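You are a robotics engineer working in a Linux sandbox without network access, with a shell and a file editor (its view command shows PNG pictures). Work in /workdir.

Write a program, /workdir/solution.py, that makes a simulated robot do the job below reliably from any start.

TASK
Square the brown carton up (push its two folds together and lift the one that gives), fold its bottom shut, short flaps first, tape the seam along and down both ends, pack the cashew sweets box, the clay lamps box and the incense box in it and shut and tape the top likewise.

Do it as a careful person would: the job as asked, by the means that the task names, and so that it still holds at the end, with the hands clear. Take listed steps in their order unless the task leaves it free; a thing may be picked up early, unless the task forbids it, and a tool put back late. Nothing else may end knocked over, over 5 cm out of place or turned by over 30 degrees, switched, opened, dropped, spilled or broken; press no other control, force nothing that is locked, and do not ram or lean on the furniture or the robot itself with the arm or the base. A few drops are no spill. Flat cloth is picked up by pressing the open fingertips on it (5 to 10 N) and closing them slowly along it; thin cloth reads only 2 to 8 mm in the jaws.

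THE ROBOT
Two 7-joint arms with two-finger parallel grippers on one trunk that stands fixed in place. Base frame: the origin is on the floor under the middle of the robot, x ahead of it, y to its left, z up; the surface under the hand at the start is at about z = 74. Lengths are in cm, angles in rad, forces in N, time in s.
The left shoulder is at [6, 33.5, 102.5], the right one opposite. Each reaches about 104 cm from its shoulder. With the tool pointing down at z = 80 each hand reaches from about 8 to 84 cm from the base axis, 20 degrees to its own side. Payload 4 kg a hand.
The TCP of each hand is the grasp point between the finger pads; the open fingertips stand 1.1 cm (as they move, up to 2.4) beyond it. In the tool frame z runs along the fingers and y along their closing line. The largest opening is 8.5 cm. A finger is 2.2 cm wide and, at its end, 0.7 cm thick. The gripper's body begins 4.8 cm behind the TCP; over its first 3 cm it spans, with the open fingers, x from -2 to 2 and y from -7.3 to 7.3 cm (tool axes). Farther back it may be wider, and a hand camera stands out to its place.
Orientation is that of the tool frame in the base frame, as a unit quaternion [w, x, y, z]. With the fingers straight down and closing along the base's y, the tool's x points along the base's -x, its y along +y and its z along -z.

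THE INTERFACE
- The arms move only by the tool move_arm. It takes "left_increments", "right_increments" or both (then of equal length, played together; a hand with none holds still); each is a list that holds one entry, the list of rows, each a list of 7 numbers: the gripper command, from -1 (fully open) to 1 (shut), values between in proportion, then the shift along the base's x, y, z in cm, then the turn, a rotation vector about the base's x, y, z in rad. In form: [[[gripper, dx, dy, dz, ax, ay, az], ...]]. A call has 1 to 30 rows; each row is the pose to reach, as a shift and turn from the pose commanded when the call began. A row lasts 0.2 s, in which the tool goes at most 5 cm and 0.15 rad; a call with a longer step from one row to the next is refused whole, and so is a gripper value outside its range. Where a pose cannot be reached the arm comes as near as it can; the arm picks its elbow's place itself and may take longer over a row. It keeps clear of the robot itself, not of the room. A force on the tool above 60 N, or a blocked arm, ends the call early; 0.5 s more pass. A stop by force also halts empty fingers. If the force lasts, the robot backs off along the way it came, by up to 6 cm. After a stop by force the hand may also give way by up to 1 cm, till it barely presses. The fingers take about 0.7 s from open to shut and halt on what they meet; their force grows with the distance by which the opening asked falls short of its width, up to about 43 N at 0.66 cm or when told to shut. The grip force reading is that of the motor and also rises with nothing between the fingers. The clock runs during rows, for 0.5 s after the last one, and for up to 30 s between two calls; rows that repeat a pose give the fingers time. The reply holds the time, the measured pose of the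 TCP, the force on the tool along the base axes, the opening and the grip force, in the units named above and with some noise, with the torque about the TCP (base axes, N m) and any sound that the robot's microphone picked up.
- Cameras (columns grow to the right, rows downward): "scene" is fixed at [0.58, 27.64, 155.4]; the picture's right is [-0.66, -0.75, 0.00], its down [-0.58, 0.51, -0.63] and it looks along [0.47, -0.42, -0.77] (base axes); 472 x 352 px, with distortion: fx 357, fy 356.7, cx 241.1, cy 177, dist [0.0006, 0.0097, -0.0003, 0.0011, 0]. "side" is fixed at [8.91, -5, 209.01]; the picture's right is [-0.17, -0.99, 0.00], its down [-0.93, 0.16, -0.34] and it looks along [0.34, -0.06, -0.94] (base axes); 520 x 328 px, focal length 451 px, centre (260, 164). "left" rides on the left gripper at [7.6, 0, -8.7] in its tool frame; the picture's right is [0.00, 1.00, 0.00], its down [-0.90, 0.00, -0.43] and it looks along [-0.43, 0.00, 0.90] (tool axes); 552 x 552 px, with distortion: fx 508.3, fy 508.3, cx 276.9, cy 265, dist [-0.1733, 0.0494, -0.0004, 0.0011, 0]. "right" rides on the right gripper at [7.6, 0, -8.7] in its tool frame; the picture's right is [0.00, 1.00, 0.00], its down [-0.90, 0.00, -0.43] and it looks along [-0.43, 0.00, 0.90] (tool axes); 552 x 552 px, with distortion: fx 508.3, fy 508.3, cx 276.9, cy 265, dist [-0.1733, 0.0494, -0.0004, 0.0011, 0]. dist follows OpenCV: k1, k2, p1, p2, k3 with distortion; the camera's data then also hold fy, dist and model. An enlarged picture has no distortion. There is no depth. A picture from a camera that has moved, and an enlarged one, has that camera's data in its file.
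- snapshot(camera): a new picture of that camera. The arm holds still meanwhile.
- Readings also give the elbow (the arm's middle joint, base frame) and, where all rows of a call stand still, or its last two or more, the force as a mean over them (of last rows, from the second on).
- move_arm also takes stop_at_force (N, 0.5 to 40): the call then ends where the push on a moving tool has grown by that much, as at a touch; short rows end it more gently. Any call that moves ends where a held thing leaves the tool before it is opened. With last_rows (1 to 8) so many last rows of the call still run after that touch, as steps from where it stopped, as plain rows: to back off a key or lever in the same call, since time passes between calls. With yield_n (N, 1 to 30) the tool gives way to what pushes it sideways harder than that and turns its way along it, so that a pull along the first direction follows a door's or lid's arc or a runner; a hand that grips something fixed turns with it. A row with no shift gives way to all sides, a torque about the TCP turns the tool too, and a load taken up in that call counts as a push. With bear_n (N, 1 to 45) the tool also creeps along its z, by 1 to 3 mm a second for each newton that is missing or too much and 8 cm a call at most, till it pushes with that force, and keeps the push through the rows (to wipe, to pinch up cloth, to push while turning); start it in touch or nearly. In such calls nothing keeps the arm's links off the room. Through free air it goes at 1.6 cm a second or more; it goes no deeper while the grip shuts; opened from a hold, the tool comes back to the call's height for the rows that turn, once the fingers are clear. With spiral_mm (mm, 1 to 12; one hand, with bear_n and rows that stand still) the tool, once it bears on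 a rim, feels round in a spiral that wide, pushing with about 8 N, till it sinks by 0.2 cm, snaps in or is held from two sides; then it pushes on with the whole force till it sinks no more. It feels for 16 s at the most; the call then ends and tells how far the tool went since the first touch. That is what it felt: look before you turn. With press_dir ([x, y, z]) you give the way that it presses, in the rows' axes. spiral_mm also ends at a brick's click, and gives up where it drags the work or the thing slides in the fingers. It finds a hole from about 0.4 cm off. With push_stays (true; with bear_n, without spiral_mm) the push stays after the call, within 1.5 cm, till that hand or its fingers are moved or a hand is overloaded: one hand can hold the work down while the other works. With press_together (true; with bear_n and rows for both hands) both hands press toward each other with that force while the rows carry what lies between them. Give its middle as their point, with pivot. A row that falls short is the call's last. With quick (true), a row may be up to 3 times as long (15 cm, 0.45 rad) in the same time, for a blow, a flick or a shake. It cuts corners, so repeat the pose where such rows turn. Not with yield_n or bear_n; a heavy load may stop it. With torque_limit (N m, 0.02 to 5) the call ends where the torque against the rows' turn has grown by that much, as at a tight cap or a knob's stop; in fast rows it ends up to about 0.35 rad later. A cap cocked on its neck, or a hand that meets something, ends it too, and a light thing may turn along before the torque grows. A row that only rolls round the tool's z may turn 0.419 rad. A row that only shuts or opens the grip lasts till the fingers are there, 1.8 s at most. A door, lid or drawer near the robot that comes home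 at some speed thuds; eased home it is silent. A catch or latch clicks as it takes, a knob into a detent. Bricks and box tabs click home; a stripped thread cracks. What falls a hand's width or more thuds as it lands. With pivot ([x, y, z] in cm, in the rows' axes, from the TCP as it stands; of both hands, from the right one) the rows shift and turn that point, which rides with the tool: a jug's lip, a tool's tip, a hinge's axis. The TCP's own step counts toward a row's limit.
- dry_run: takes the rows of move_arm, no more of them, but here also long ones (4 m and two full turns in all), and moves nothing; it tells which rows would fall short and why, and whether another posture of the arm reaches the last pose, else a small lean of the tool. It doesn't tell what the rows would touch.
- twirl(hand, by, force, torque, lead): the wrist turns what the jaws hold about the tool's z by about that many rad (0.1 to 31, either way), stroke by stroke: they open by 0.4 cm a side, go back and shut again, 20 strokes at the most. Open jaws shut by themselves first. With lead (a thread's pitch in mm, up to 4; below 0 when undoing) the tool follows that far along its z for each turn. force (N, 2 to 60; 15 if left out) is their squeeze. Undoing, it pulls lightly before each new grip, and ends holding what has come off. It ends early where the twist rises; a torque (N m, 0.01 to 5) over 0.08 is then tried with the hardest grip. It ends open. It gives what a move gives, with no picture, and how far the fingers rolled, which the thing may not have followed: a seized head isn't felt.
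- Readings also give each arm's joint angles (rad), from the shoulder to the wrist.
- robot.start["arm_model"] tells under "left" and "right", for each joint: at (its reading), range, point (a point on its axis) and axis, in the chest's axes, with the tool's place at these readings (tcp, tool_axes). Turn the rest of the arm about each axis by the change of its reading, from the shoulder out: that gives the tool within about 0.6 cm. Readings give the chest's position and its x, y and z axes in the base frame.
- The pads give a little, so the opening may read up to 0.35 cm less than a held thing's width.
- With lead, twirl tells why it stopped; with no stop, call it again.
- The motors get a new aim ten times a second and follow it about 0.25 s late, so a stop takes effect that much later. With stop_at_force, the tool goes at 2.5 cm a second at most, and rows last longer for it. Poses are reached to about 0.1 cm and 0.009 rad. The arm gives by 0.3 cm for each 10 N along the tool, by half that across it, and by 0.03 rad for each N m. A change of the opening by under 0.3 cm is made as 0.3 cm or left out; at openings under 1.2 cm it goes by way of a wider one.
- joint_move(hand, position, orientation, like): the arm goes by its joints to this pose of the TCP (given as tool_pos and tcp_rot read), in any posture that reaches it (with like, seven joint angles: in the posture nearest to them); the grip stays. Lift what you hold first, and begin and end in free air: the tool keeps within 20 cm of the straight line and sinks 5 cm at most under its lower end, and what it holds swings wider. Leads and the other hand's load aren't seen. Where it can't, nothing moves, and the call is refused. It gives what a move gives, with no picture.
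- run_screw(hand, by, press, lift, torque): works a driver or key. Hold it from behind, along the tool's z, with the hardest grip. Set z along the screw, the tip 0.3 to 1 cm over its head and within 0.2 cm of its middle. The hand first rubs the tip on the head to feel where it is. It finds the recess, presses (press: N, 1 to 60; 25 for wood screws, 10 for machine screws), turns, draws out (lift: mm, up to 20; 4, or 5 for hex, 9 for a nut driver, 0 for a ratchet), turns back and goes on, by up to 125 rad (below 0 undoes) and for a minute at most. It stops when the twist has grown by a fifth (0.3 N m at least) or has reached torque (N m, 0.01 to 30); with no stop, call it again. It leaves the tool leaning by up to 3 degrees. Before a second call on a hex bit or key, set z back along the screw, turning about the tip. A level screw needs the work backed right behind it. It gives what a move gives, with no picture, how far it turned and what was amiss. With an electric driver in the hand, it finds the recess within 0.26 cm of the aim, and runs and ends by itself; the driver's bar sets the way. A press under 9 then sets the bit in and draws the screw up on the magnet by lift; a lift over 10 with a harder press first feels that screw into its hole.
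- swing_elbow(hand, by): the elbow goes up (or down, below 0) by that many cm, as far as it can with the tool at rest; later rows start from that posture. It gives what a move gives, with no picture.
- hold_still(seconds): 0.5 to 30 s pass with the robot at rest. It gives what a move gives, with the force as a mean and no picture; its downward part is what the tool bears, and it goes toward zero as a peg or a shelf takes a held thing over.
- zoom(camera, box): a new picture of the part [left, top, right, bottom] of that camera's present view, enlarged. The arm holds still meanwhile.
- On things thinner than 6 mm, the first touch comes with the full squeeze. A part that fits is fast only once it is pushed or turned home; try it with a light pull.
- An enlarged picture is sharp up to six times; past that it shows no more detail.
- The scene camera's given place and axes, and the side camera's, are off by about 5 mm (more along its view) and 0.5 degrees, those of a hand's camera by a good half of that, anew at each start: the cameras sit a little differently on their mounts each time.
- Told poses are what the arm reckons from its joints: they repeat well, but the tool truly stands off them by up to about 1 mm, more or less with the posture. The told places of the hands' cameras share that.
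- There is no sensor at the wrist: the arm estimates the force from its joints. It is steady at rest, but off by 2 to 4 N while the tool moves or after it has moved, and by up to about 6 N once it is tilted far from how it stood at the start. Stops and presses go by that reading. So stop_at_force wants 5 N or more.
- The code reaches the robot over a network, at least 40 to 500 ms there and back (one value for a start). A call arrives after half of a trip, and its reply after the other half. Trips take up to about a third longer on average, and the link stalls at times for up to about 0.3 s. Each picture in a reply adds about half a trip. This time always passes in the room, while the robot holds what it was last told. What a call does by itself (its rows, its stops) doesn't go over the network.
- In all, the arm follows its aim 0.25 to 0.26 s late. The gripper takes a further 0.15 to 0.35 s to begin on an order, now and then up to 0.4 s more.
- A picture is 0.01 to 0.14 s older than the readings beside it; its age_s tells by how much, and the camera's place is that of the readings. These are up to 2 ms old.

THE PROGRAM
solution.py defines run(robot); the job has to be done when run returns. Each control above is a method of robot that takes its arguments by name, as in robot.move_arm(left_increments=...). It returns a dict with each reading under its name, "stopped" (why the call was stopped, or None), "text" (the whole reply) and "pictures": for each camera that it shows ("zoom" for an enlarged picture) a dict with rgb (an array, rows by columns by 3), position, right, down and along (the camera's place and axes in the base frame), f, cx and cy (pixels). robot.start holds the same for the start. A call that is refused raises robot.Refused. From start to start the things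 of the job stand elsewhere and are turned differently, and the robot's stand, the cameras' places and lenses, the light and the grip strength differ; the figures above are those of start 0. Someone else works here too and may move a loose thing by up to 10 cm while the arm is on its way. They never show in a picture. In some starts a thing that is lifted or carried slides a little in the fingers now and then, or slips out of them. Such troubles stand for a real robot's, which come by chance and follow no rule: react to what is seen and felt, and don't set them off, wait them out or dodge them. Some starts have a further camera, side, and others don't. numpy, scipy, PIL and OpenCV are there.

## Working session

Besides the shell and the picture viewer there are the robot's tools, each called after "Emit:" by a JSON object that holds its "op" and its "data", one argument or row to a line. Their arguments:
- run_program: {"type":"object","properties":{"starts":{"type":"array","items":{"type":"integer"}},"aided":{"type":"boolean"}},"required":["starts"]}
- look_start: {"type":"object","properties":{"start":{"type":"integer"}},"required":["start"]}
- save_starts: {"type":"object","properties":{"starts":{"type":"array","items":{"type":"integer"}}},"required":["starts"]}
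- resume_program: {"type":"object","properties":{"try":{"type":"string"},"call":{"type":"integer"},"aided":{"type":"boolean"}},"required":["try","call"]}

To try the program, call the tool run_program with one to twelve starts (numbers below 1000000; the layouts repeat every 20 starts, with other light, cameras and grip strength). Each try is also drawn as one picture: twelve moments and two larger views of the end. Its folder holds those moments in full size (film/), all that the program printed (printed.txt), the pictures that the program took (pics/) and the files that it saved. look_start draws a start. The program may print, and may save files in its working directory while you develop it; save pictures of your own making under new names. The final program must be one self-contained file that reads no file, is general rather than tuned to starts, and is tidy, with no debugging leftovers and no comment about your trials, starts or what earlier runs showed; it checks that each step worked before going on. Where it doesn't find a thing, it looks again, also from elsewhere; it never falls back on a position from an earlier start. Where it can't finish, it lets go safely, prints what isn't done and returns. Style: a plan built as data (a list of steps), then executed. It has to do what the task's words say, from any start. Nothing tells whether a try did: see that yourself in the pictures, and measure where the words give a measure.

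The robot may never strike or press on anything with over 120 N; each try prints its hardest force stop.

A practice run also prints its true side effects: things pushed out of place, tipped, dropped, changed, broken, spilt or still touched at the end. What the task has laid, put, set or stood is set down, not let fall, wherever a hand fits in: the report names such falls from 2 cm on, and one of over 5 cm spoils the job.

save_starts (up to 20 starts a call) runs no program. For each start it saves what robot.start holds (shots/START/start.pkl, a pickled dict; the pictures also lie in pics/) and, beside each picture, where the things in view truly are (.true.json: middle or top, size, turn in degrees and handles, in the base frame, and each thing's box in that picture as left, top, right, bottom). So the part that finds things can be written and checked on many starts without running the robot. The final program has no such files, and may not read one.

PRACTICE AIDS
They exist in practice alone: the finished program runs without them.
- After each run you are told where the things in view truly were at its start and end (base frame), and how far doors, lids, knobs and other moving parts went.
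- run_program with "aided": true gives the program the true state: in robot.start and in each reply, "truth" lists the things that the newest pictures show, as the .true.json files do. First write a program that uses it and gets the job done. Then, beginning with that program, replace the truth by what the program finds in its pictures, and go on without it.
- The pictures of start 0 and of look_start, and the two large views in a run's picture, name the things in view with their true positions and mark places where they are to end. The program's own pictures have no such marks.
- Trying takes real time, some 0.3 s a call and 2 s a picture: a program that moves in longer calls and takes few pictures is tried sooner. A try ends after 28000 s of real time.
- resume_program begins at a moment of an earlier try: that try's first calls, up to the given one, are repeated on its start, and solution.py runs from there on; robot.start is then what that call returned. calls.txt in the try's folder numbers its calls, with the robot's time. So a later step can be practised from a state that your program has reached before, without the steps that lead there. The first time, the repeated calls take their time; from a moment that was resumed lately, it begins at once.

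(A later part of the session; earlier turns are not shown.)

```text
truly, at the end (base frame, cm): brown carton middle [53.6, -10.6, 79.2], turned -91.0 degrees; cashew sweets box middle [44.7, -18.8, 76.4], turned 179.0 degrees; brown carton inside top [44.9, -10.4, 74.8], turned -91.0 degrees; clay lamps box middle [44.9, -5.4, 76.6], turned 178.0 degrees; incense box middle [44.9, -11.9, 75.8], turned -1.0 degrees; brown carton right top flap middle [44.9, -17.9, 83.9], turned to 89.9 degrees (shut 90.0, open 0.0); brown carton left top flap middle [45.0, -2.2, 83.9], turned to 89.9 degrees (shut 90.0, open 0.0); brown carton right wall middle [44.6, -22.2, 79.2], turned to 92.0 degrees (shut 90.0, open 0.0); brown carton left wall middle [45.2, 2.1, 79.2], turned to 92.0 degrees (shut 90.0, open 0.0); brown carton back top flap middle [40.6, -9.7, 84.3], turned to 90.2 degrees (shut 90.0, open 0.0); brown carton front top flap middle [49.3, -10.5, 84.3], turned to 90.2 degrees (shut 90.0, open 0.0); brown carton left bottom flap middle [45.0, -2.2, 74.5], turned to 89.7 degrees (shut 90.0, open 0.0); brown carton back wall middle [36.3, -9.6, 79.2], turned to 88.0 degrees (shut 90.0, open 0.0); red tape gun middle [49.2, -60.6, 76.9], turned 10.0 degrees; brown carton back bottom flap middle [40.6, -9.7, 74.2], turned to 90.0 degrees (shut 90.0, open 0.0); brown carton front bottom flap middle [49.3, -10.5, 74.2], turned to 90.0 degrees (shut 90.0, open 0.0)
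truly, parts that move: brown carton back wall turns from 90 (shut) to 0 (open) degrees: 178 at the start, 45.3 to 178 on the way, 88 at the end; brown carton left wall turns from 90 (shut) to 0 (open) degrees: 2 at the start, 2 to 134.7 on the way, 92 at the end; brown carton back top flap turns from 90 (shut) to 0 (open) degrees: 0 at the start, 0 to 90.3 on the way, 90.2 at the end; brown carton back bottom flap turns from 90 (shut) to 0 (open) degrees: 0 at the start, -1.4 to 90.3 on the way, 90 at the end; brown carton right wall turns from 90 (shut) to 0 (open) degrees: 2 at the start, 2 to 134.7 on the way, 92 at the end; brown carton front top flap turns from 90 (shut) to 0 (open) degrees: 0 at the start, -0.9 to 90.3 on the way, 90.2 at the end; brown carton front bottom flap turns from 90 (shut) to 0 (open) degrees: 0 at the start, -0.4 to 90.3 on the way, 90 at the end; brown carton left top flap turns from 90 (shut) to 0 (open) degrees: 0 at the start, 0 to 90 on the way, 89.9 at the end
The carton is packed and taped.

start 161: the program ran to its end; ended at 699 s after 350 calls; force stops 0; side effects: none; picture: runs/090_start161/film.png
truly, at the start (base frame, cm): brown carton middle [40.1, -16.2, 74.2], turned -65.0 degrees; cashew sweets box middle [32.2, 14.6, 75.7], turned -78.0 degrees; brown carton inside top [36.0, -18.1, 82.8], turned -65.0 degrees; clay lamps box middle [43.4, 11.9, 75.9], turned -61.0 degrees; incense box middle [56.7, 13.3, 75.2], turned -124.0 degrees; brown carton back wall middle [47.2, -31.7, 75.2], turned to 178.0 degrees (shut 90.0, open 0.0); brown carton back top flap middle [55.7, -27.8, 75.2], turned to 0.0 degrees (shut 90.0, open 0.0); brown carton back bottom flap middle [38.7, -35.6, 75.2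], turned to 0.0 degrees (shut 90.0, open 0.0); brown carton left wall middle [38.6, -13.0, 74.9], turned to 2.0 degrees (shut 90.0, open 0.0); brown carton front top flap middle [48.6, -12.3, 74.2], turned to 0.0 degrees (shut 90.0, open 0.0); brown carton front bottom flap middle [31.6, -20.1, 74.2], turned to 0.0 degrees (shut 90.0, open 0.0); brown carton left top flap middle [46.8, -9.3, 74.9], turned to 0.0 degrees (shut 90.0, open 0.0); brown carton left bottom flap middle [30.5, -16.8, 74.9], turned to 0.0 degrees (shut 90.0, open 0.0); carton leaflet middle [75.9, -23.0, 87.3], turned -78.0 degrees; red tape gun middle [43.9, -55.6, 76.9], turned 10.0 degrees
truly, at the end (base frame, cm): brown carton middle [51.8, -10.5, 79.2], turned -93.0 degrees; cashew sweets box middle [42.7, -18.9, 76.4], turned -3.0 degrees; brown carton inside top [43.1, -10.1, 74.8], turned -93.0 degrees; clay lamps box middle [43.2, -5.4, 76.6], turned -4.0 degrees; incense box middle [42.9, -11.9, 75.7], turned 178.0 degrees; brown carton right top flap middle [42.8, -18.0, 83.9], turned to 90.0 degrees (shut 90.0, open 0.0); brown carton left top flap middle [43.5, -2.3, 83.9], turned to 90.0 degrees (shut 90.0, open 0.0); brown carton right wall middle [42.6, -22.3, 79.2], turned to 89.8 degrees (shut 90.0, open 0.0); brown carton left wall middle [43.7, 2.0, 79.2], turned to 89.8 degrees (shut 90.0, open 0.0); red tape gun middle [44.2, -55.7, 76.9], turned 11.0 degrees; brown carton back top flap middle [38.8, -10.0, 84.3], turned to 90.2 degrees (shut 90.0, open 0.0); brown carton front top flap middle [47.5, -10.3, 84.3], turned to 90.2 degrees (shut 90.0, open 0.0); brown carton left bottom flap middle [43.5, -2.3, 74.5], turned to 89.7 degrees (shut 90.0, open 0.0); brown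 carton back wall middle [34.5, -9.8, 79.2], turned to 90.2 degrees (shut 90.0, open 0.0); brown carton back bottom flap middle [38.8, -10.0, 74.2], turned to 90.0 degrees (shut 90.0, open 0.0); brown carton front bottom flap middle [47.5, -10.3, 74.2], turned to 90.0 degrees (shut 90.0, open 0.0)
truly, parts that move: brown carton back wall turns from 90 (shut) to 0 (open) degrees: 178 at the start, 45.9 to 178 on the way, 90.2 at the end; brown carton back top flap turns from 90 (shut) to 0 (open) degrees: 0 at the start, -0.1 to 90.3 on the way, 90.2 at the end; brown carton back bottom flap turns from 90 (shut) to 0 (open) degrees: 0 at the start, -1.5 to 90.3 on the way, 90 at the end; brown carton left wall turns from 90 (shut) to 0 (open) degrees: 2 at the start, 2 to 134.1 on the way, 89.8 at the end; brown carton front top flap turns from 90 (shut) to 0 (open) degrees: 0 at the start, -1.1 to 90.3 on the way, 90.2 at the end; brown carton front bottom flap turns from 90 (shut) to 0 (open) degrees: 0 at the start, -2.7 to 90.3 on the way, 90 at the end; brown carton left top flap turns from 90 (shut) to 0 (open) degrees: 0 at the start, 0 to 90 on the way, 90 at the end; brown carton left bottom flap turns from 90 (shut) to 0 (open) degrees: 0 at the start, 0 to 94.1 on the way, 89.7 at the end
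The carton is packed and taped.

start 162: the program ran to its end; ended at 877 s after 379 calls; force stops 0; side effects: none; picture: runs/090_start162/film.png
truly, at the start (base frame, cm): brown carton middle [45.9, -14.9, 74.2], turned -92.0 degrees; cashew sweets box middle [41.8, 14.9, 75.7], turned -55.0 degrees; brown carton inside top [41.5, -14.7, 82.8], turned -92.0 degrees; clay lamps box middle [57.6, 9.2, 75.9], turned -94.0 degrees; incense box middle [73.8, 2.4, 75.2], turned -87.0 degrees; brown carton back wall middle [45.4, -31.9, 75.2], turned to 178.0 degrees (shut 90.0, open 0.0); brown carton back top flap middle [54.8, -32.1, 75.2], turned to 0.0 degrees (shut 90.0, open 0.0); brown carton back bottom flap middle [36.0, -31.6, 75.2], turned to 0.0 degrees (shut 90.0, open 0.0); brown carton front top flap middle [55.3, -15.2, 74.2], turned to 0.0 degrees (shut 90.0, open 0.0); brown carton left wall middle [46.0, -11.4, 74.9], turned to 2.0 degrees (shut 90.0, open 0.0); brown carton left top flap middle [55.0, -11.6, 74.9], turned to 0.0 degrees (shut 90.0, open 0.0); brown carton front bottom flap middle [36.5, -14.6, 74.2], turned to 0.0 degrees (shut 90.0, open 0.0); red tape gun middle [53.9, -55.6, 76.9], turned 10.0 degrees; brown carton left bottom flap middle [37.0, -11.1, 74.9], turned to 0.0 degrees (shut 90.0, open 0.0)
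truly, at the end (base frame, cm): brown carton middle [54.6, -10.3, 79.2], turned -93.0 degrees; cashew sweets box middle [45.5, -18.9, 76.4], turned -2.0 degrees; brown carton inside top [46.0, -9.9, 74.8], turned -93.0 degrees; clay lamps box middle [46.1, -5.6, 76.6], turned -2.0 degrees; incense box middle [45.8, -12.1, 75.8], turned -2.0 degrees; brown carton left top flap middle [46.3, -2.1, 83.9], turned to 89.9 degrees (shut 90.0, open 0.0); brown carton right top flap middle [45.6, -17.8, 83.9], turned to 89.9 degrees (shut 90.0, open 0.0); brown carton left wall middle [46.5, 2.2, 79.2], turned to 89.5 degrees (shut 90.0, open 0.0); brown carton right wall middle [45.4, -22.1, 79.2], turned to 89.5 degrees (shut 90.0, open 0.0); brown carton back top flap middle [41.6, -9.8, 84.3], turned to 90.2 degrees (shut 90.0, open 0.0); brown carton front top flap middle [50.3, -10.1, 84.3], turned to 90.2 degrees (shut 90.0, open 0.0); brown carton left bottom flap middle [46.3, -2.1, 74.5], turned to 89.7 degrees (shut 90.0, open 0.0); red tape gun middle [53.8, -55.7, 76.9], turned 10.0 degrees; brown carton back wall middle [37.3, -9.6, 79.2], turned to 90.5 degrees (shut 90.0, open 0.0); brown carton back bottom flap middle [41.6, -9.8, 74.2], turned to 90.0 degrees (shut 90.0, open 0.0); brown carton front bottom flap middle [50.3, -10.1, 74.2], turned to 90.0 degrees (shut 90.0, open 0.0)
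truly, parts that move: brown carton back wall turns from 90 (shut) to 0 (open) degrees: 178 at the start, 45.8 to 178 on the way, 90.5 at the end; brown carton back top flap turns from 90 (shut) to 0 (open) degrees: 0 at the start, 0 to 90.3 on the way, 90.2 at the end; brown carton back bottom flap turns from 90 (shut) to 0 (open) degrees: 0 at the start, -1.4 to 90.3 on the way, 90 at the end; brown carton front top flap turns from 90 (shut) to 0 (open) degrees: 0 at the start, -1.5 to 90.3 on the way, 90.2 at the end; brown carton left wall turns from 90 (shut) to 0 (open) degrees: 2 at the start, 2 to 134.2 on the way, 89.5 at the end; brown carton left top flap turns from 90 (shut) to 0 (open) degrees: 0 at the start, 0 to 90 on the way, 89.9 at the end; brown carton front bottom flap turns from 90 (shut) to 0 (open) degrees: 0 at the start, -0.6 to 90.3 on the way, 90 at the end; brown carton left bottom flap turns from 90 (shut) to 0 (open) degrees: 0 at the start, 0 to 90 on the way, 89.7 at the end
The carton is packed and taped.

start 163: the program ran to its end; ended at 779 s after 353 calls; force stops 0; side effects: none; picture: runs/090_start163/film.png
truly, at the start (base frame, cm): brown carton middle [45.3, -13.4, 74.2], turned -116.0 degrees; cashew sweets box middle [30.7, 21.1, 75.7], turned 53.0 degrees; brown carton inside top [41.3, -11.4, 82.8], turned -116.0 degrees; clay lamps box middle [42.5, 15.7, 75.9], turned -79.0 degrees; incense box middle [60.7, 7.0, 75.2], turned -154.0 degrees; brown carton front top flap middle [53.7, -17.5, 74.2], turned to 0.0 degrees (shut 90.0, open 0.0); brown carton back top flap middle [46.2, -32.8, 75.2], turned to 0.0 degrees (shut 90.0, open 0.0); brown carton left top flap middle [54.9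, -14.2, 74.9], turned to 0.0 degrees (shut 90.0, open 0.0); brown carton back wall middle [37.8, -28.6, 75.2], turned to 178.0 degrees (shut 90.0, open 0.0); brown carton left wall middle [46.8, -10.2, 74.9], turned to 2.0 degrees (shut 90.0, open 0.0); brown carton front bottom flap middle [36.9, -9.3, 74.2], turned to 0.0 degrees (shut 90.0, open 0.0); brown carton left bottom flap middle [38.7, -6.3, 74.9], turned to 0.0 degrees (shut 90.0, open 0.0); brown carton back bottom flap middle [29.4, -24.5, 75.2], turned to 0.0 degrees (shut 90.0, open 0.0); carton leaflet middle [77.3, -27.8, 87.3], turned -79.0 degrees; brown carton right bottom flap middle [28.2, -27.8, 74.5], turned to -0.0 degrees (shut 90.0, open 0.0); red tape gun middle [43.9, -55.6, 76.9], turned 10.0 degrees
truly, at the end (base frame, cm): brown carton middle [52.0, -10.6, 79.2], turned -92.0 degrees; cashew sweets box middle [43.0, -18.9, 76.4], turned -2.0 degrees; brown carton inside top [43.3, -10.2, 74.8], turned -92.0 degrees; clay lamps box middle [43.3, -5.5, 76.6], turned -3.0 degrees; incense box middle [43.2, -12.0, 75.7], turned 178.0 degrees; brown carton right top flap middle [42.9, -18.1, 83.9], turned to 89.9 degrees (shut 90.0, open 0.0); brown carton left top flap middle [43.6, -2.4, 83.9], turned to 89.9 degrees (shut 90.0, open 0.0); brown carton right wall middle [42.7, -22.4, 79.2], turned to 89.6 degrees (shut 90.0, open 0.0); brown carton left wall middle [43.8, 1.9, 79.2], turned to 89.6 degrees (shut 90.0, open 0.0); brown carton back top flap middle [38.9, -10.1, 84.3], turned to 90.2 degrees (shut 90.0, open 0.0); brown carton front top flap middle [47.6, -10.4, 84.3], turned to 90.2 degrees (shut 90.0, open 0.0); brown carton left bottom flap middle [43.6, -2.4, 74.5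], turned to 89.7 degrees (shut 90.0, open 0.0); red tape gun middle [44.8, -57.4, 76.9], turned 0.0 degrees; brown carton back wall middle [34.6, -9.9, 79.2], turned to 90.4 degrees (shut 90.0, open 0.0); brown carton back bottom flap middle [38.9, -10.1, 74.2], turned to 90.0 degrees (shut 90.0, open 0.0); brown carton front bottom flap middle [47.6, -10.4, 74.2], turned to 90.0 degrees (shut 90.0, open 0.0)
truly, parts that move: brown carton front top flap turns from 90 (shut) to 0 (open) degrees: 0 at the start, -0.9 to 90.3 on the way, 90.2 at the end; brown carton back top flap turns from 90 (shut) to 0 (open) degrees: 0 at the start, 0 to 90.3 on the way, 90.2 at the end; brown carton left top flap turns from 90 (shut) to 0 (open) degrees: 0 at the start, 0 to 90 on the way, 89.9 at the end; brown carton back wall turns from 90 (shut) to 0 (open) degrees: 178 at the start, 45.8 to 178 on the way, 90.4 at the end; brown carton left wall turns from 90 (shut) to 0 (open) degrees: 2 at the start, 2 to 134.2 on the way, 89.6 at the end; brown carton front bottom flap turns from 90 (shut) to 0 (open) degrees: 0 at the start, -2.8 to 90.3 on the way, 90 at the end; brown carton left bottom flap turns from 90 (shut) to 0 (open) degrees: 0 at the start, 0 to 94.8 on the way, 89.7 at the end; brown carton back bottom flap turns from 90 (shut) to 0 (open) degrees: 0 at the start, -1.5 to 90.3 on the way, 90 at the end
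The carton is packed and taped.
```

```bash
cd /workdir; ls runs/090_start157; cat runs/090_start157/printed.txt | tail -40; ls runs/090_start157/pics | tail -40; tail -60 runs/090_start157/calls.txt
```

```text
calls.txt
film
film.png
pics
printed.txt
solution.py
tape the bottom seam: the tape gun slipped out of the fingers
tape the bottom seam: it has not worked, so it is done again
take the tape gun for the bottom: the tape gun is not to be seen
take the tape gun for the bottom: the tape gun is not to be seen
take the tape gun for the bottom: the tape gun is not to be seen
take the tape gun for the bottom: the tape gun is not to be seen
take the tape gun for the bottom: the tape gun is not to be seen
Not done: take the tape gun for the bottom; tape the bottom seam; put the tape gun back after the bottom; turn the taped bottom straight; check the ends of the bottom tape; lay it on its side; stand it upright; pack the cashew sweets box; slide it aside; pack the clay lamps box; pack the incense box; fold the top flaps, short ones first; turn the top seam to the tape gun; take the tape gun for the top; tape the top seam; put the tape gun back after the top; turn the taped top straight; check the ends of the top tape
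212_right.json
212_right.png
215_right.json
215_right.png
217_right.json
217_right.png
219_right.json
219_right.png
221_right.json
221_right.png
223_right.json
223_right.png
226_left.json
226_left.png
227_right.json
227_right.png
229_right.json
229_right.png
232_right.json
232_right.png
234_right.json
234_right.png
236_right.json
236_right.png
238_right.json
238_right.png
241_left.json
241_left.png
242_right.json
242_right.png
244_right.json
244_right.png
246_right.json
246_right.png
249_right.json
249_right.png
251_right.json
251_right.png
253_right.json
253_right.png
156 312.9 s move_arm
157 313.2 s snapshot
158 315.2 s move_arm
159 316.9 s move_arm
160 317.2 s snapshot
161 317.7 s snapshot
162 320.1 s move_arm
163 320.4 s snapshot
164 322.5 s move_arm
165 322.8 s snapshot
166 325.2 s move_arm
167 325.4 s snapshot
168 328.0 s move_arm
169 328.3 s snapshot
170 331.3 s move_arm
171 331.6 s snapshot
172 333.5 s move_arm
173 335.2 s move_arm
174 335.5 s snapshot
175 336.0 s snapshot
176 338.4 s move_arm
177 338.6 s snapshot
178 340.8 s move_arm
179 341.1 s snapshot
180 342.7 s move_arm
181 343.0 s snapshot
182 344.9 s move_arm
183 345.2 s snapshot
184 348.2 s move_arm
185 348.4 s snapshot
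186 350.4 s move_arm
187 352.0 s move_arm
188 352.3 s snapshot
189 352.8 s snapshot
190 355.1 s move_arm
191 355.4 s snapshot
192 357.4 s move_arm
193 357.7 s snapshot
194 360.1 s move_arm
195 360.4 s snapshot
196 362.9 s move_arm
197 363.2 s snapshot
198 366.1 s move_arm
199 366.4 s snapshot
200 368.4 s move_arm
201 370.0 s move_arm
202 370.3 s snapshot
203 370.8 s snapshot
204 373.1 s move_arm
205 373.4 s snapshot
206 375.4 s move_arm
207 375.7 s snapshot
208 378.1 s move_arm
209 378.4 s snapshot
210 380.1 s move_arm
211 380.4 s snapshot
212 382.8 s move_arm
213 383.1 s snapshot
214 385.1 s move_arm
215 386.1 s move_arm
```

View /workdir/runs/090_start157/film.png

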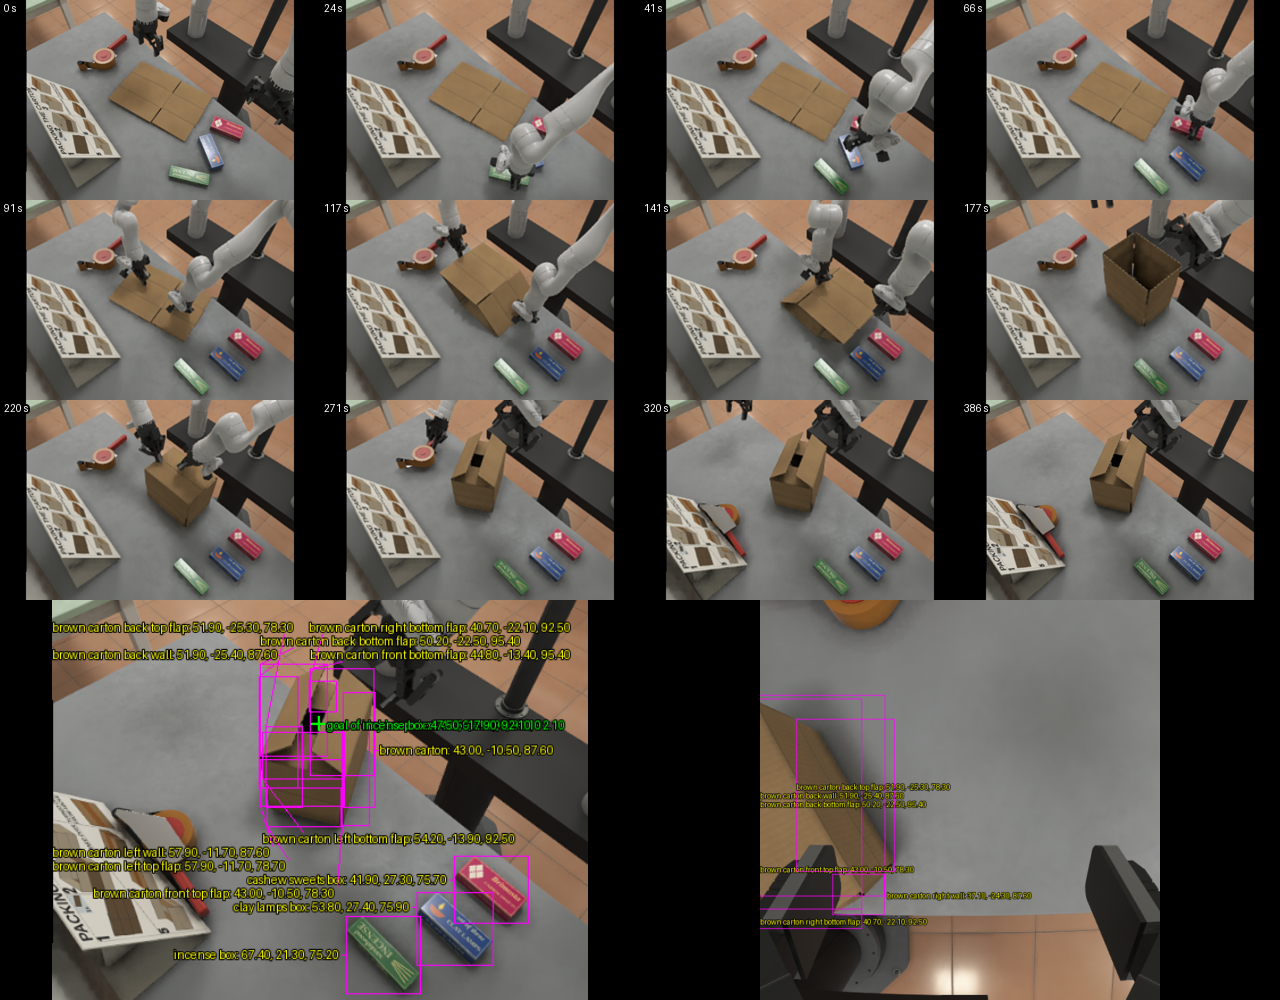

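```bash
cd /workdir; cat dev/p_peek.py; sed -n 120,160p runs/090_start157/calls.txt; cat dev/src/d_job.py
```

```text
import numpy as np
def run(robot):
    r = robot.start
    print('\n'.join(l for l in r['text'].split('\n') if not l.startswith('chest')))
    r = robot.hold_still(seconds=0.5)
    print('still', r['right_tool_pos'], r['right_contact_force'], r['right_moment'], r['left_contact_force'])
    r = robot.snapshot(camera='scene')
    for t in r.get('truth', []):
        if t['name'] in ('red tape gun', 'brown carton', 'brown carton inside'): print({k: v for k, v in t.items() if 'box' not in k})
    robot.zoom(camera='scene', box=[130, 0, 340, 160])
    robot.snapshot(camera='side')
    robot.snapshot(camera='left')
    robot.snapshot(camera='right')
120 251.1 s snapshot
121 253.5 s move_arm
122 253.8 s snapshot
123 255.1 s swing_elbow
124 257.5 s move_arm
125 258.9 s move_arm
126 261.9 s move_arm
127 264.0 s move_arm
128 264.3 s snapshot
129 269.8 s swing_elbow
130 271.2 s move_arm
131 273.9 s move_arm
132 277.5 s move_arm
133 277.8 s snapshot
134 278.3 s snapshot
135 281.1 s move_arm
136 283.8 s move_arm
137 285.2 s move_arm
138 286.4 s move_arm
139 288.7 s move_arm
140 291.3 s move_arm
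141 293.7 s move_arm
142 294.0 s snapshot
143 294.4 s snapshot
144 295.1 s snapshot
145 295.6 s snapshot
146 298.0 s move_arm
147 298.3 s snapshot
148 300.3 s move_arm
149 300.6 s snapshot
150 302.6 s move_arm
151 302.9 s snapshot
152 304.1 s move_arm
153 308.7 s joint_move
154 309.7 s move_arm
155 310.0 s snapshot
156 312.9 s move_arm
157 313.2 s snapshot
158 315.2 s move_arm
159 316.9 s move_arm
160 317.2 s snapshot
# ---------------------------------------------------------------- what is known of the work

NEAREST = 18.0    # the table is not used any nearer to the trunk
PLACE_SPREAD = (5, 5, 20)
UNFOLDED, TENTED, CLOSED = (0, 0, 0, 0), (88, 88, 50, 50), (90, 90, 90, 90)
FLAP_SPREADS = {UNFOLDED: (15, 3, 3, 3, 3), TENTED: (2, 20, 20, 12, 12), CLOSED: (2, 1, 1, 1, 1)}
BOX_SPOTS = [Place(52, 16), Place(42, 8), Place(60, 6), Place(52, 26), Place(48, -8)]
GUN_SPOTS = [Place(48, -55), Place(58, -62), Place(40, -62), Place(52, -42)]
CARTON_SPOTS = [Place(48, -20), Place(54, -12), Place(42, -12), Place(50, -28)]


def overlook(place, side, apart=20):
    return looking(vec(56, place.y + side * apart, TABLE + 53), place.origin + 14 * Z)


def above(place, height):
    return looking(place.origin + height * Z, place.origin, place.axes[:, 0])


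@dataclass(frozen=True)
class Box:
    place: Place
    size: tuple

    def footprint(self, margin=0.0):
        length, width, _ = self.size
        return self.place.world(box_block((length + 2 * margin, width + 2 * margin, 0)))[[0, 2, 6, 4]]

    def corners(self, margin=0.0):
        return self.footprint(margin)[:, :2]

    def nears(self, other, margin):
        return cv2.intersectConvexConvex(np.float32(self.corners(margin)), np.float32(other.corners()))[0] > 0


class Job:
    """The robot, and what it has seen of the table and the things on it."""

    def __init__(self, robot):
        self.robot, self.arms, self.cameras = robot, Arms(robot), {}
        self.near_edge = self.left_edge = self.site = self.tape_site = None
        self.carton = self.posture = self.flaps = self.skew = self.folds = None
        self.gun = self.gun_home = self.tape_ends = None
        self.boxes, self.packed, self.holds, self.tape_efforts = {}, {}, {}, Counter()
        self.settled = set()    # the boxes that are not to be taken from the carton again

    def view(self, hand):
        picture = self.robot.snapshot(camera=hand)["pictures"][hand]
        if hand not in self.cameras:
            grey = table_colour(picture)
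            self.cameras[hand] = grey, mount_error(View(picture, grey, np.zeros(3)), self.arms.pose(hand))
        return View(picture, *self.cameras[hand])

    def views_from(self, **aims):
        self.arms.travel(**aims)
        return [self.view(hand) for hand in aims]

    def carton_views(self):
        """Views of the carton by the free hands: where it was last, then from other spots."""
        hands = [hand for hand in SIDES if not self.arms.holding[hand]]
        for spot in filter(None, [self.carton] + CARTON_SPOTS):
            yield self.views_from(**{hand: overlook(spot, SIDES[hand]) for hand in hands})

    def see_flat_carton(self):
        for views in self.carton_views():
            guesses = [(x, y, turn + 90) for x, y, turn in views[0].blobs("carton", 1, 300, 1)]
            values, match = best_fit(views, "carton", standing([FLAT_CARTON]), guesses, PLACE_SPREAD)
            if match > 0.62:
                ways_round = [Place(*values[:2], wrapped(values[2] + half)) for half in (0, 180)]
                self.carton = min(ways_round, key=lambda place: slit_brightness(views, place))
                return
        raise Trouble("the flat carton is not to be seen")

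    def find_carton(self, views, states):
        """Look for the squared carton in these views, in one of these states of its posture and flaps."""
        fits = {}
        for posture, flaps in states:
            spots = [(self.carton.x, self.carton.y)]
            spots += [blob[:2] for blob in views[0].blobs("carton", 1.3 * posture.waist, 200, 1)]
            skews = (0, -30, -60) if posture == TUBE else (0,)
            guesses = [(*spot, self.carton.turn, skew, *flaps) for spot, skew in product(spots, skews)]
            fits[posture, flaps] = best_fit(views, "carton", posture.shape, guesses, PLACE_SPREAD + FLAP_SPREADS[flaps])
        state = max(fits, key=lambda state: fits[state][1])
        values, match = fits[state]
        if match > 0.6:
            self.carton, self.skew, self.folds = Place(*values[:3]), values[3], values[4:]
            self.posture, self.flaps = state
        return match > 0.6

    def see_carton(self, *states):
        """Find the squared carton in its last state or one of these; gives the views that show it."""
        for views in self.carton_views():
            if self.find_carton(views, {*states, (self.posture, self.flaps)} - {(None, None)}):
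                return views
        raise Trouble("the carton does not rest as it should")

    def find_box(self, name, views):
        """Look for a box on the table in these views, lying flat or on its long side."""
        length, width, height = BOXES[name]
        guesses = list(views[0].blobs(name, height / 2, 12, 1.5))
        guesses += [astuple(self.boxes[name].place)] if name in self.boxes else []
        fits = [(size, *best_fit(views, name, standing([box_block(size)]), guesses, PLACE_SPREAD))
                for size in ((length, width, height), (length, height, width))]
        size, values, match = max(fits, key=lambda found: found[2] + 0.15 * (found[0][1] == width))
        if match > 0.55:
            self.boxes[name] = Box(Place(*values[:2], wrapped(values[2] + 20, 180) - 20), size)
        return match > 0.55

    def see_boxes(self, names):
        missing, known = set(names), [box.place for box in self.boxes.values()]
        for spot in sorted(BOX_SPOTS, key=lambda spot: any(abs(spot.y - place.y) > 24 for place in known)):
            views = self.views_from(left=above(spot, 62))
            missing = {name for name in missing if not self.find_box(name, views)}
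            if not missing:
                return
        raise Trouble(f"not to be seen: {', '.join(sorted(missing))}")

    def find_gun(self, views):
        guesses = [(x, y, turn + half) for x, y, turn in views[0].blobs("tape gun", 5, 25, 4) for half in (0, 180)]
        fits = {(0, 0): best_fit(views, "tape gun", standing([GUN_HUB, GUN_HANDLE]), guesses, PLACE_SPREAD)}
        if fits[0, 0][1] < 0.8:
            fits.update({fall: fit_fallen_gun(views, *fall) for fall in GUN_FALLS})
        last = astuple(self.gun)[3:] if self.gun else None
        rest = max(fits, key=lambda rest: fits[rest][1] + 0.08 * (rest == last))
        values, match = fits[rest]
        if match > 0.6:
            self.gun = GunPlace(*values[:2], wrapped(values[2]), *rest)
        return match > 0.6

    def gun_views(self):
        """Views of the table's right part, each followed by a closer one of what is red in it."""
        for spot in GUN_SPOTS:
            views = self.views_from(right=above(spot, 56))
            yield views
            for blob in list(views[0].blobs("tape gun", 3, 10, 4))[:1]:
                yield self.views_from(right=looking(Place(*blob).origin + vec(0, 15, 48), Place(*blob).origin))

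    def see_gun(self):
        for views in self.gun_views():
            if self.find_gun(views):
                return views[0]
        raise Trouble("the tape gun is not to be seen")


def fit_fallen_gun(views, roll, pitch):
    """Fit those coloured parts of the gun that its side plate leaves bare; each of them has to show."""
    def shape(values):
        return [GunPlace(*values, roll, pitch).world(part) for part in parts]

    view, colour = views[0], "tape gun and roll"
    parts = GUN_UNDERSIDE if roll == 180 else [GUN_HANDLE, GUN_ROLL, GUN_TAPE, GUN_NOSE]
    handle = GunPlace(0, 0, 0, roll, pitch).world(parts[0].mean(0))
    fits = [(None, 0.0)]
    for (x, y, turn), half in product(view.blobs("tape gun", handle[2] - TABLE, 15, 0), (0, 180)):
        guess = (*Place(x, y, turn + half).world(-handle)[:2], turn + half)
        values, match = fit(views, colour, shape, guess, PLACE_SPREAD)
        shares = [sample(view.masks[colour], view.pixels((part + part.mean(0)) / 2)).mean() for part in shape(values)]
        if min(shares) > 0.4:
            fits.append((values, match))
    return max(fits, key=lambda result: result[1])


def slit_brightness(views, place):
    """How bright the flat carton is where the slits between its upper flaps should be."""
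    grid = block(np.r_[-12:-6:0.5, 6:12:0.5], FOLD - END_WALL + np.arange(-1, 1.1, 0.1), [1.0]).reshape(24, -1, 3)
    return sum(sample(view.rgb[..., 0], view.pixels(place.world(grid))).min(1).mean() for view in views)


def survey(job):
    """Find the things and the table's edges, and choose where to work."""
    arms, ways = job.arms, {}
    for (hand, side), first in zip(SIDES.items(), (above(BOX_SPOTS[0], 62), above(GUN_SPOTS[0], 56))):
        chain = arms.chains[hand]
        unwound = chain.posture(chain.zero * (1, 1, 1, 1, 1, 1, 0.5))[2]
        ways[hand] = [Aim(vec(45, side * 30, TABLE + 40), unwound, OPEN), first]
    arms.move(**ways)
    job.see_boxes(BOXES)
    leftmost = max(box.corners()[:, 1].max() for box in job.boxes.values())
    view, = job.views_from(left=above(max(BOX_SPOTS, key=lambda spot: spot.y), 62))
    job.left_edge = leftmost + first_edge(view, vec(view.eye[0] + 8, leftmost, TABLE), Y, 30, 0.06)
    view = job.see_gun()
    job.near_edge = max(NEAREST, job.gun.x - first_edge(view, vec(job.gun.x, view.eye[1], TABLE), -X, 40, 0.3))
    job.see_flat_carton()
    job.site = Place(np.clip(45, job.near_edge + 13, job.near_edge + 20), max(-10, job.gun.y + 43))
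    job.tape_site = Place(np.clip(47, job.near_edge + 11, job.near_edge + 25), max(-18, job.gun.y + 28), -55)
```

```bash
cd /workdir; cat dev/src/g_tape.py
```

```text
# ---------------------------------------------------------------- the tape

GUN_HOLD = Aim(GUN_GRIP, rot(Y, -45) @ DOWN, SHUT)    # the right hand in the gun's frame
HANDLE_WIDTH, HANDLE_HEIGHT = 2.2, 3.2
BEHIND_PLATE = GUN_GRIP - 1.2 * X   # where the fingers clear the side plate, whichever way up the gun is
RIGHTING = {0: (0, 0), 90: (-55, -3), 180: (78, -8), 270: (62, 0)}    # by roll: roll on so far, let go at this pitch
GRIP_LEANS = (-10, 0, 12, -25, 25, -40, 40)    # of the wrist toward the nose of a fallen gun
HAND_POINTS = np.array([(0, 2.5, -4), (0, -2.5, -4), (0, 0, -12), (0, 0, -20), CAMERA_AT])
TAPE_DOWN = 4.7                         # how far down each end the roller goes
ROLLER_PRESSES = vec(1.3, 0.35, 0.9)    # how far it is aimed into the walls, the seam's start and its end
UP_TILT, DOWN_TILT = 10, 52             # of the handle, going up the first end and down the second
TAPE_CONTRAST = 0.22


def gun_look(place):
    return above(Place(*place.world(vec(3, -1, 0))[:2], np.clip(place.turn, -30, 20)), 38)


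def rolling(job, roller, tilt, place=None):
    """The aim that has the gun's roller at a point of the carton's frame, its handle tilted ahead."""
    hold, axes = job.holds["right"], rot(X, tilt) @ np.column_stack([-Z, Y, X])
    return (place or job.carton).holding(Aim(roller + axes @ (hold.at - GUN_ROLLER), axes @ hold.axes, SHUT))


def gun_ready(job):
    site = job.tape_site
    return rolling(job, 5.5 * Z, 15, Place(site.x + 3, site.y - 31, -90))


def gun_beside(job):
    return rolling(job, vec(14, 2, job.posture.top + 4), 30)


def gun_tipped(place, hold):
    """The aim, between lying and ready, that has the gun nose down just above a place."""
    return replace(place, pitch=30).holding(hold).shifted(4 * Z)


def see_held_gun(job):
    """Measure by its hub how the gun sits in the fingers; tells whether it is there."""
    pose, hold, views = job.arms.pose("right"), job.holds["right"], [job.view("right")]
    for spread in ((0.2, 0.3, 0.2, 6), (1.5, 0.3, 1.0, 12)):
        slide, match = best_fit(views, "tape gun", lambda slide: [pose.carried(GUN_HUB, hold.slid(*slide))],
                                [(0, 0, 0, pitch) for pitch in (0, -12, 12)], spread)
        if match > 0.7:
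            job.holds["right"] = hold.slid(*slide * (1, 0, 1, 1))
            return True
    return False


def look_at_gun(job):
    for _ in range(4):
        expected = job.gun
        if not job.find_gun(job.views_from(right=gun_look(expected))):
            job.see_gun()
        if job.gun.distance(expected) < 2:
            return job.gun
    raise Trouble("the tape gun is not where it was seen")


def gun_is_handy(job):
    grip = job.gun.holding(GUN_HOLD)
    return not job.gun.roll and -30 < job.gun.turn < 22 and job.gun.y < job.tape_site.y - 26 \
        and grip.at[0] > 32 and np.linalg.norm(to_wrist("right", grip)) > 24.3


def close_on_handle(job, grip, up):
    arms = job.arms
    arms.move(STEADY, right=[grip.shifted(5.5 * up)])
    if arms.touch(8.0, right=-5.5 * up) and arms.aims["right"].at[2] > grip.at[2] + 0.5:
        raise Trouble("the fingers met something above the tape gun's handle")
    arms.grip("right", SHUT)
    if abs(arms.pose("right").opening - (HANDLE_HEIGHT if job.gun.roll % 180 else HANDLE_WIDTH)) > 0.5:
        arms.grip("right", grip.opening)
        raise Trouble("the tape gun's handle is not between the fingers")
    arms.holding["right"] = "tape gun"


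def righting_moves(job):
    """Holds on a fallen or strayed gun, each with a way to a free spot; first those that also turn and tip it."""
    gun, spot = job.gun, replace(job.gun, x=job.tape_site.x + 4, y=job.tape_site.y - 42)
    roll, pitch = RIGHTING[gun.roll]
    turn = wrapped((-15 if roll > 0 else 5) - gun.turn)
    moves = [(turn, roll, pitch)] if abs(turn) < 100 else []
    moves += [(share * turn, 0, gun.pitch) for share in (0.5, 0.25, 0)]
    for (turn, roll, pitch), lean, half in product(moves, GRIP_LEANS, (0, 180)):
        axes = rot(Z, gun.turn) @ rot(Y, min(gun.pitch, 35) + lean) @ rot(Z, half) @ DOWN
        grip = Aim(gun.world(BEHIND_PLATE), axes, SHUT).raised(3)
        turning = [replace(spot, turn=gun.turn + share * turn, roll=gun.roll + share * roll / 3) for share in (0.5, 1)]
        yield (Aim(gun.local(grip.at), gun.axes.T @ axes, SHUT),
               [gun, replace(gun, y=spot.y), *turning, replace(turning[1], roll=gun.roll + roll, pitch=pitch)])


def hindrance(job, hold, places):
    """By how much a move overtaxes the arm, or has the hand too near the table, the gun or the carton."""
    way = [place.holding(hold) for place in places]
    points = np.array([aim.at + HAND_POINTS @ aim.axes.T for aim in way])
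    from_carton = (abs(job.carton.local(points[0])) - (FLANK, END, job.posture.top + 4)).max(1).min()
    from_gun = np.linalg.norm(hold.at + hold.axes @ CAMERA_AT - GUN_BODY, axis=1).min()
    return max(0, 3.5 - from_gun, TABLE + 3.5 - points[..., 2].min(), (5 - from_carton) / 10,
               *(overreach("right", aim) for aim in way))


def set_gun_right(job):
    """Bring a fallen or strayed gun one move nearer to lying handy."""
    arms = job.arms
    hold, places = min(righting_moves(job), key=lambda move: hindrance(job, *move))
    grip = job.gun.holding(hold).opened(5.5)
    heading = wrapped(np.degrees(np.arctan2(grip.axes[1, 0], grip.axes[0, 0])) + 33) - 33
    beside = grip.shifted(4 * unit((grip.at - job.carton.origin) * (1, 1, 0)) - 8 * grip.axes[:, 2])
    arms.move(right=[replace(beside.raised(27), axes=rot(Z, share * heading) @ DOWN) for share in (0.5, 1)] + [beside])
    close_on_handle(job, grip, -grip.axes[:, 2])
    job.holds["right"] = hold
    arms.move(STEADY, right=[place.holding(hold).shifted(2.5 * Z) for place in places])
    set_down(job, "right", 3.1, 4.6)
    job.gun, away = places[-2], arms.aims["right"].shifted(-6 * arms.aims["right"].axes[:, 2])
    arms.move(STEADY, right=[away, away.shifted(10 * Z)])


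def lay_gun_handy(job):
    for _ in range(7):
        look_at_gun(job)
        if gun_is_handy(job):
            return
        set_gun_right(job)
    raise Trouble("the tape gun does not come to lie hub up")


def grasp_gun(job):
    arms = job.arms
    lay_gun_handy(job)
    grip, job.holds["right"] = job.gun.holding(GUN_HOLD).opened(5.5), GUN_HOLD
    job.gun_home = job.gun_home or job.gun
    arms.raise_elbow("right")
    arms.move(right=[grip.shifted(12 * Z)])
    close_on_handle(job, grip, Z)
    if not holds_gun(job):
        set_down(job, "right", 0.1, grip.opening)
        raise Trouble("the tape gun does not sit well in the fingers")
    arms.shift(SLOW, right=2 * Z)
    arms.move(STEADY, right=[gun_tipped(job.gun, job.holds["right"])])


def sits_well(job):
    hold = job.holds["right"]
    return abs(lean_of(hold) - lean_of(GUN_HOLD)) < 9 and np.linalg.norm(hold.at - GUN_HOLD.at) < 1.5


def take_gun(job):
    """Get the gun ready; one that has been in hand already may have shifted the carton."""
    arms = job.arms
    if arms.holding["right"] and not (holds_gun(job) and is_ready_to_tape(job)):
        return_gun(job)
    if job.gun_home and not arms.holding["right"] and not is_ready_to_tape(job):
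        lay_gun_handy(job)
        job.see_carton()
        swivel(job, to_tape=True)
    if not arms.holding["right"]:
        grasp_gun(job)
    arms.travel(right=gun_ready(job))


def holds_gun(job):
    return bool(job.arms.holding["right"]) and see_held_gun(job) and sits_well(job)


def gun_is_ready(job):
    return job.arms.is_at("right", gun_ready(job)) and holds_gun(job)


def return_gun(job):
    """Lay the gun where it was found; one that has slid in the fingers may hang low, and is lowered from higher up."""
    arms = job.arms
    if not arms.holding["right"]:
        grasp_gun(job)
    hold, spare = (job.holds["right"], 0) if holds_gun(job) else (GUN_HOLD, 12)
    home = job.gun_home.holding(hold)
    arms.travel(right=gun_tipped(job.gun_home, hold).shifted(spare * Z))
    arms.raise_elbow("right")
    arms.move(STEADY, right=[home.shifted((3 + spare) * Z)])
    set_down(job, "right", 3.6 + spare, 5.5)
    job.gun = job.gun_home
    arms.move(right=[home.opened(5.5).shifted(12 * Z), gun_look(job.gun)])


def gun_is_back(job):
    if job.arms.holding["right"]:
        return False
    if not job.find_gun(job.views_from(right=gun_look(job.gun_home))):
        job.see_gun()
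    if job.gun.distance(job.gun_home) < 3 and abs(wrapped(job.gun.turn - job.gun_home.turn)) < 15:
        job.gun_home = None
    return job.gun_home is None


def tape_seam(job):
    """With the left hand holding the flaps shut, roll tape up one end, along the seam and down the other.

    A further pass presses harder, or more softly if the gun pried the fingers open in this one.
    """
    arms = job.arms
    job.see_carton()
    wall_press, first_press, last_press = 1.25 ** job.tape_efforts[job.posture] * ROLLER_PRESSES
    carton, top = job.carton, job.posture.top
    wall, over, low = END + CARD / 2 + ROLLER_RADIUS, top + ROLLER_RADIUS, top - TAPE_DOWN

    def roll(speed, tilt, *points):
        """Take the roller through points (y, z); gives where it then is."""
        tilts = np.broadcast_to(tilt, len(points))
        arms.move(speed, right=[rolling(job, vec(0, *point), tilt) for point, tilt in zip(points, tilts)])
        return carton.local(arms.pose("right").carried(GUN_ROLLER, job.holds["right"]))[1:]

    def astride(height, turn):
        return carton.aim(vec(0, -5, top + height), rot(Z, turn) @ rot(Y, -30) @ DOWN, OPEN)

    near_flap = carton.aim(vec(-6.3, 0, top + 0.3), rot(Z, -28) @ rot(Y, -46) @ DOWN, 6.5)
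    arms.move(left=[astride(12, 65), astride(6.5, 65)])
    press_down(job, astride(0.1, 40), 26)

    arms.move(right=[gun_beside(job), rolling(job, vec(0, wall + 2.5, top + 3), 25),
                     rolling(job, vec(0, wall + 2.5, low), UP_TILT)])
    if not holds_gun(job):
        raise Trouble("the tape gun has turned in the fingers")
    first, _ = roll(SLOW, UP_TILT, (wall - 0.8, low))
    corner = [(first - wall_press, top + 0.4), (first - 1.7, over + 0.1), (first - 2.3, over + 0.1)]
    _, level = roll(CREEP, UP_TILT, (first - wall_press, low), *corner, (first - 3, over - first_press))
    _, level = roll(CREEP, UP_TILT, (first - 3, level - first_press), (3.5, level - first_press))
    pried_open = arms.pose("right").opening > HANDLE_WIDTH + 0.15
    job.tape_efforts[job.posture] += -1 if pried_open else 1

    arms.shift(SLOW, left=2.5 * Z)
    arms.move(left=[carton.aim(vec(-5, -9, top + 4), rot(Y, -12) @ DOWN, 6.5),
                    near_flap.shifted(carton.axes @ vec(-2, -5, 4)), near_flap.shifted(2 * Z)])
    press_down(job, near_flap, 26)

    second = first - 2 * wall
    along = sweep(3.5, second + 1.2, 0.35)
    leaning = np.interp(-along, [-3.5, 10], [0, 1])
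    heights = level - first_press - leaning * (last_press - first_press)
    roll(2 * CREEP, UP_TILT + leaning * (DOWN_TILT - UP_TILT), *zip(along, heights))
    corner = [(second - 0.6, level - last_press), (second - 0.6, top - 1.4)]
    second, _ = roll(CREEP, DOWN_TILT, *corner, (second + 1.0, top - 1.4))
    roll(CREEP, DOWN_TILT, (second + wall_press, top - 1.1), (second + wall_press, low))
    snaps = arms.sounds.count("snap")
    for tilt in sweep(DOWN_TILT - 4, 24, 4):
        if arms.sounds.count("snap") == snaps:
            roll(SLOW, tilt, (second + 0.5, low + 0.4))
    roll(STEADY, 40, (second - 4, low + 1), (second - 4, top))
    arms.shift(SLOW, left=2.5 * Z)
    arms.move(left=[near_flap.shifted(12 * Z)], right=[gun_ready(job)])


def withdraw_gun(job):
    arms = job.arms
    try:
        if arms.holding["right"]:
            arms.move(STEADY, right=[arms.aims["right"].raised(job.posture.top + 24), gun_beside(job), gun_ready(job)])
    finally:
        back_off(job)


def tape_contrast(job, view, ys, zs):
    """How much the card's colour in the seam's plane differs from that to both sides, at each y and z."""
    def colour(xs):
        points = job.carton.world(block(xs, ys, zs)).reshape(len(xs), -1, 3)
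        return np.log(np.median(sample(view.rgb, view.pixels(points)), axis=0) + 0.02)

    across = np.linspace(-1.2, 1.2, 13)
    return abs(colour(across) - (colour(across - 4.6) + colour(across + 4.6)) / 2).sum(1)


def seam_is_taped(job):
    job.flaps = TENTED
    contrast = tape_contrast(job, job.see_carton()[0], np.arange(-11, 12, 2), [job.posture.top])
    if min(job.folds[2:]) > 65 and contrast.min() > TAPE_CONTRAST:
        job.flaps = CLOSED
    return job.flaps == CLOSED


def see_tape_ends(job):
    carton, top = job.carton, job.posture.top
    views = job.views_from(**{hand: looking(carton.world(vec(3, side * (END + 21), top + 22)),
                                            carton.world(vec(0, side * END, top))) for hand, side in SIDES.items()})
    job.tape_ends = [tape_contrast(job, view, [side * (END + CARD / 2)], top - vec(1.0, 2.6, 4.2))
                     for view, side in zip(views, SIDES.values())]


def ends_are_taped(job):
    return np.min(job.tape_ends) > TAPE_CONTRAST
```

```bash
cd /workdir; cmp solution.py dev/final_v4.py && echo same; cp dev/p_peek.py solution.py; ls runs/090_start157/pics/*.png | sed -n 20,70p | tr '\n' ' '
```

```text
same
runs/090_start157/pics/071_right.png runs/090_start157/pics/098_left.png runs/090_start157/pics/099_right.png runs/090_start157/pics/100_left.png runs/090_start157/pics/101_right.png runs/090_start157/pics/114_left.png runs/090_start157/pics/115_right.png runs/090_start157/pics/138_left.png runs/090_start157/pics/139_right.png runs/090_start157/pics/151_left.png runs/090_start157/pics/152_right.png runs/090_start157/pics/154_right.png runs/090_start157/pics/161_right.png runs/090_start157/pics/167_right.png runs/090_start157/pics/168_left.png runs/090_start157/pics/177_left.png runs/090_start157/pics/178_right.png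 runs/090_start157/pics/179_left.png runs/090_start157/pics/180_right.png runs/090_start157/pics/182_right.png runs/090_start157/pics/184_right.png runs/090_start157/pics/187_right.png runs/090_start157/pics/191_right.png runs/090_start157/pics/193_right.png runs/090_start157/pics/196_left.png runs/090_start157/pics/197_right.png runs/090_start157/pics/200_right.png runs/090_start157/pics/202_right.png runs/090_start157/pics/204_right.png runs/090_start157/pics/206_right.png runs/090_start157/pics/208_right.png runs/090_start157/pics/211_left.png runs/090_start157/pics/212_right.png runs/090_start157/pics/215_right.png runs/090_start157/pics/217_right.png runs/090_start157/pics/219_right.png runs/090_start157/pics/221_right.png runs/090_start157/pics/223_right.png runs/090_start157/pics/226_left.png runs/090_start157/pics/227_right.png runs/090_start157/pics/229_right.png runs/090_start157/pics/232_right.png runs/090_start157/pics/234_right.png runs/090_start157/pics/236_right.png runs/090_start157/pics/238_right.png runs/090_start157/pics/241_left.png runs/090_start157/pics/242_right.png runs/090_start157/pics/244_right.png runs/090_start157/pics/246_right.png runs/090_start157/pics/249_right.png runs/090_start157/pics/251_right.png 
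```

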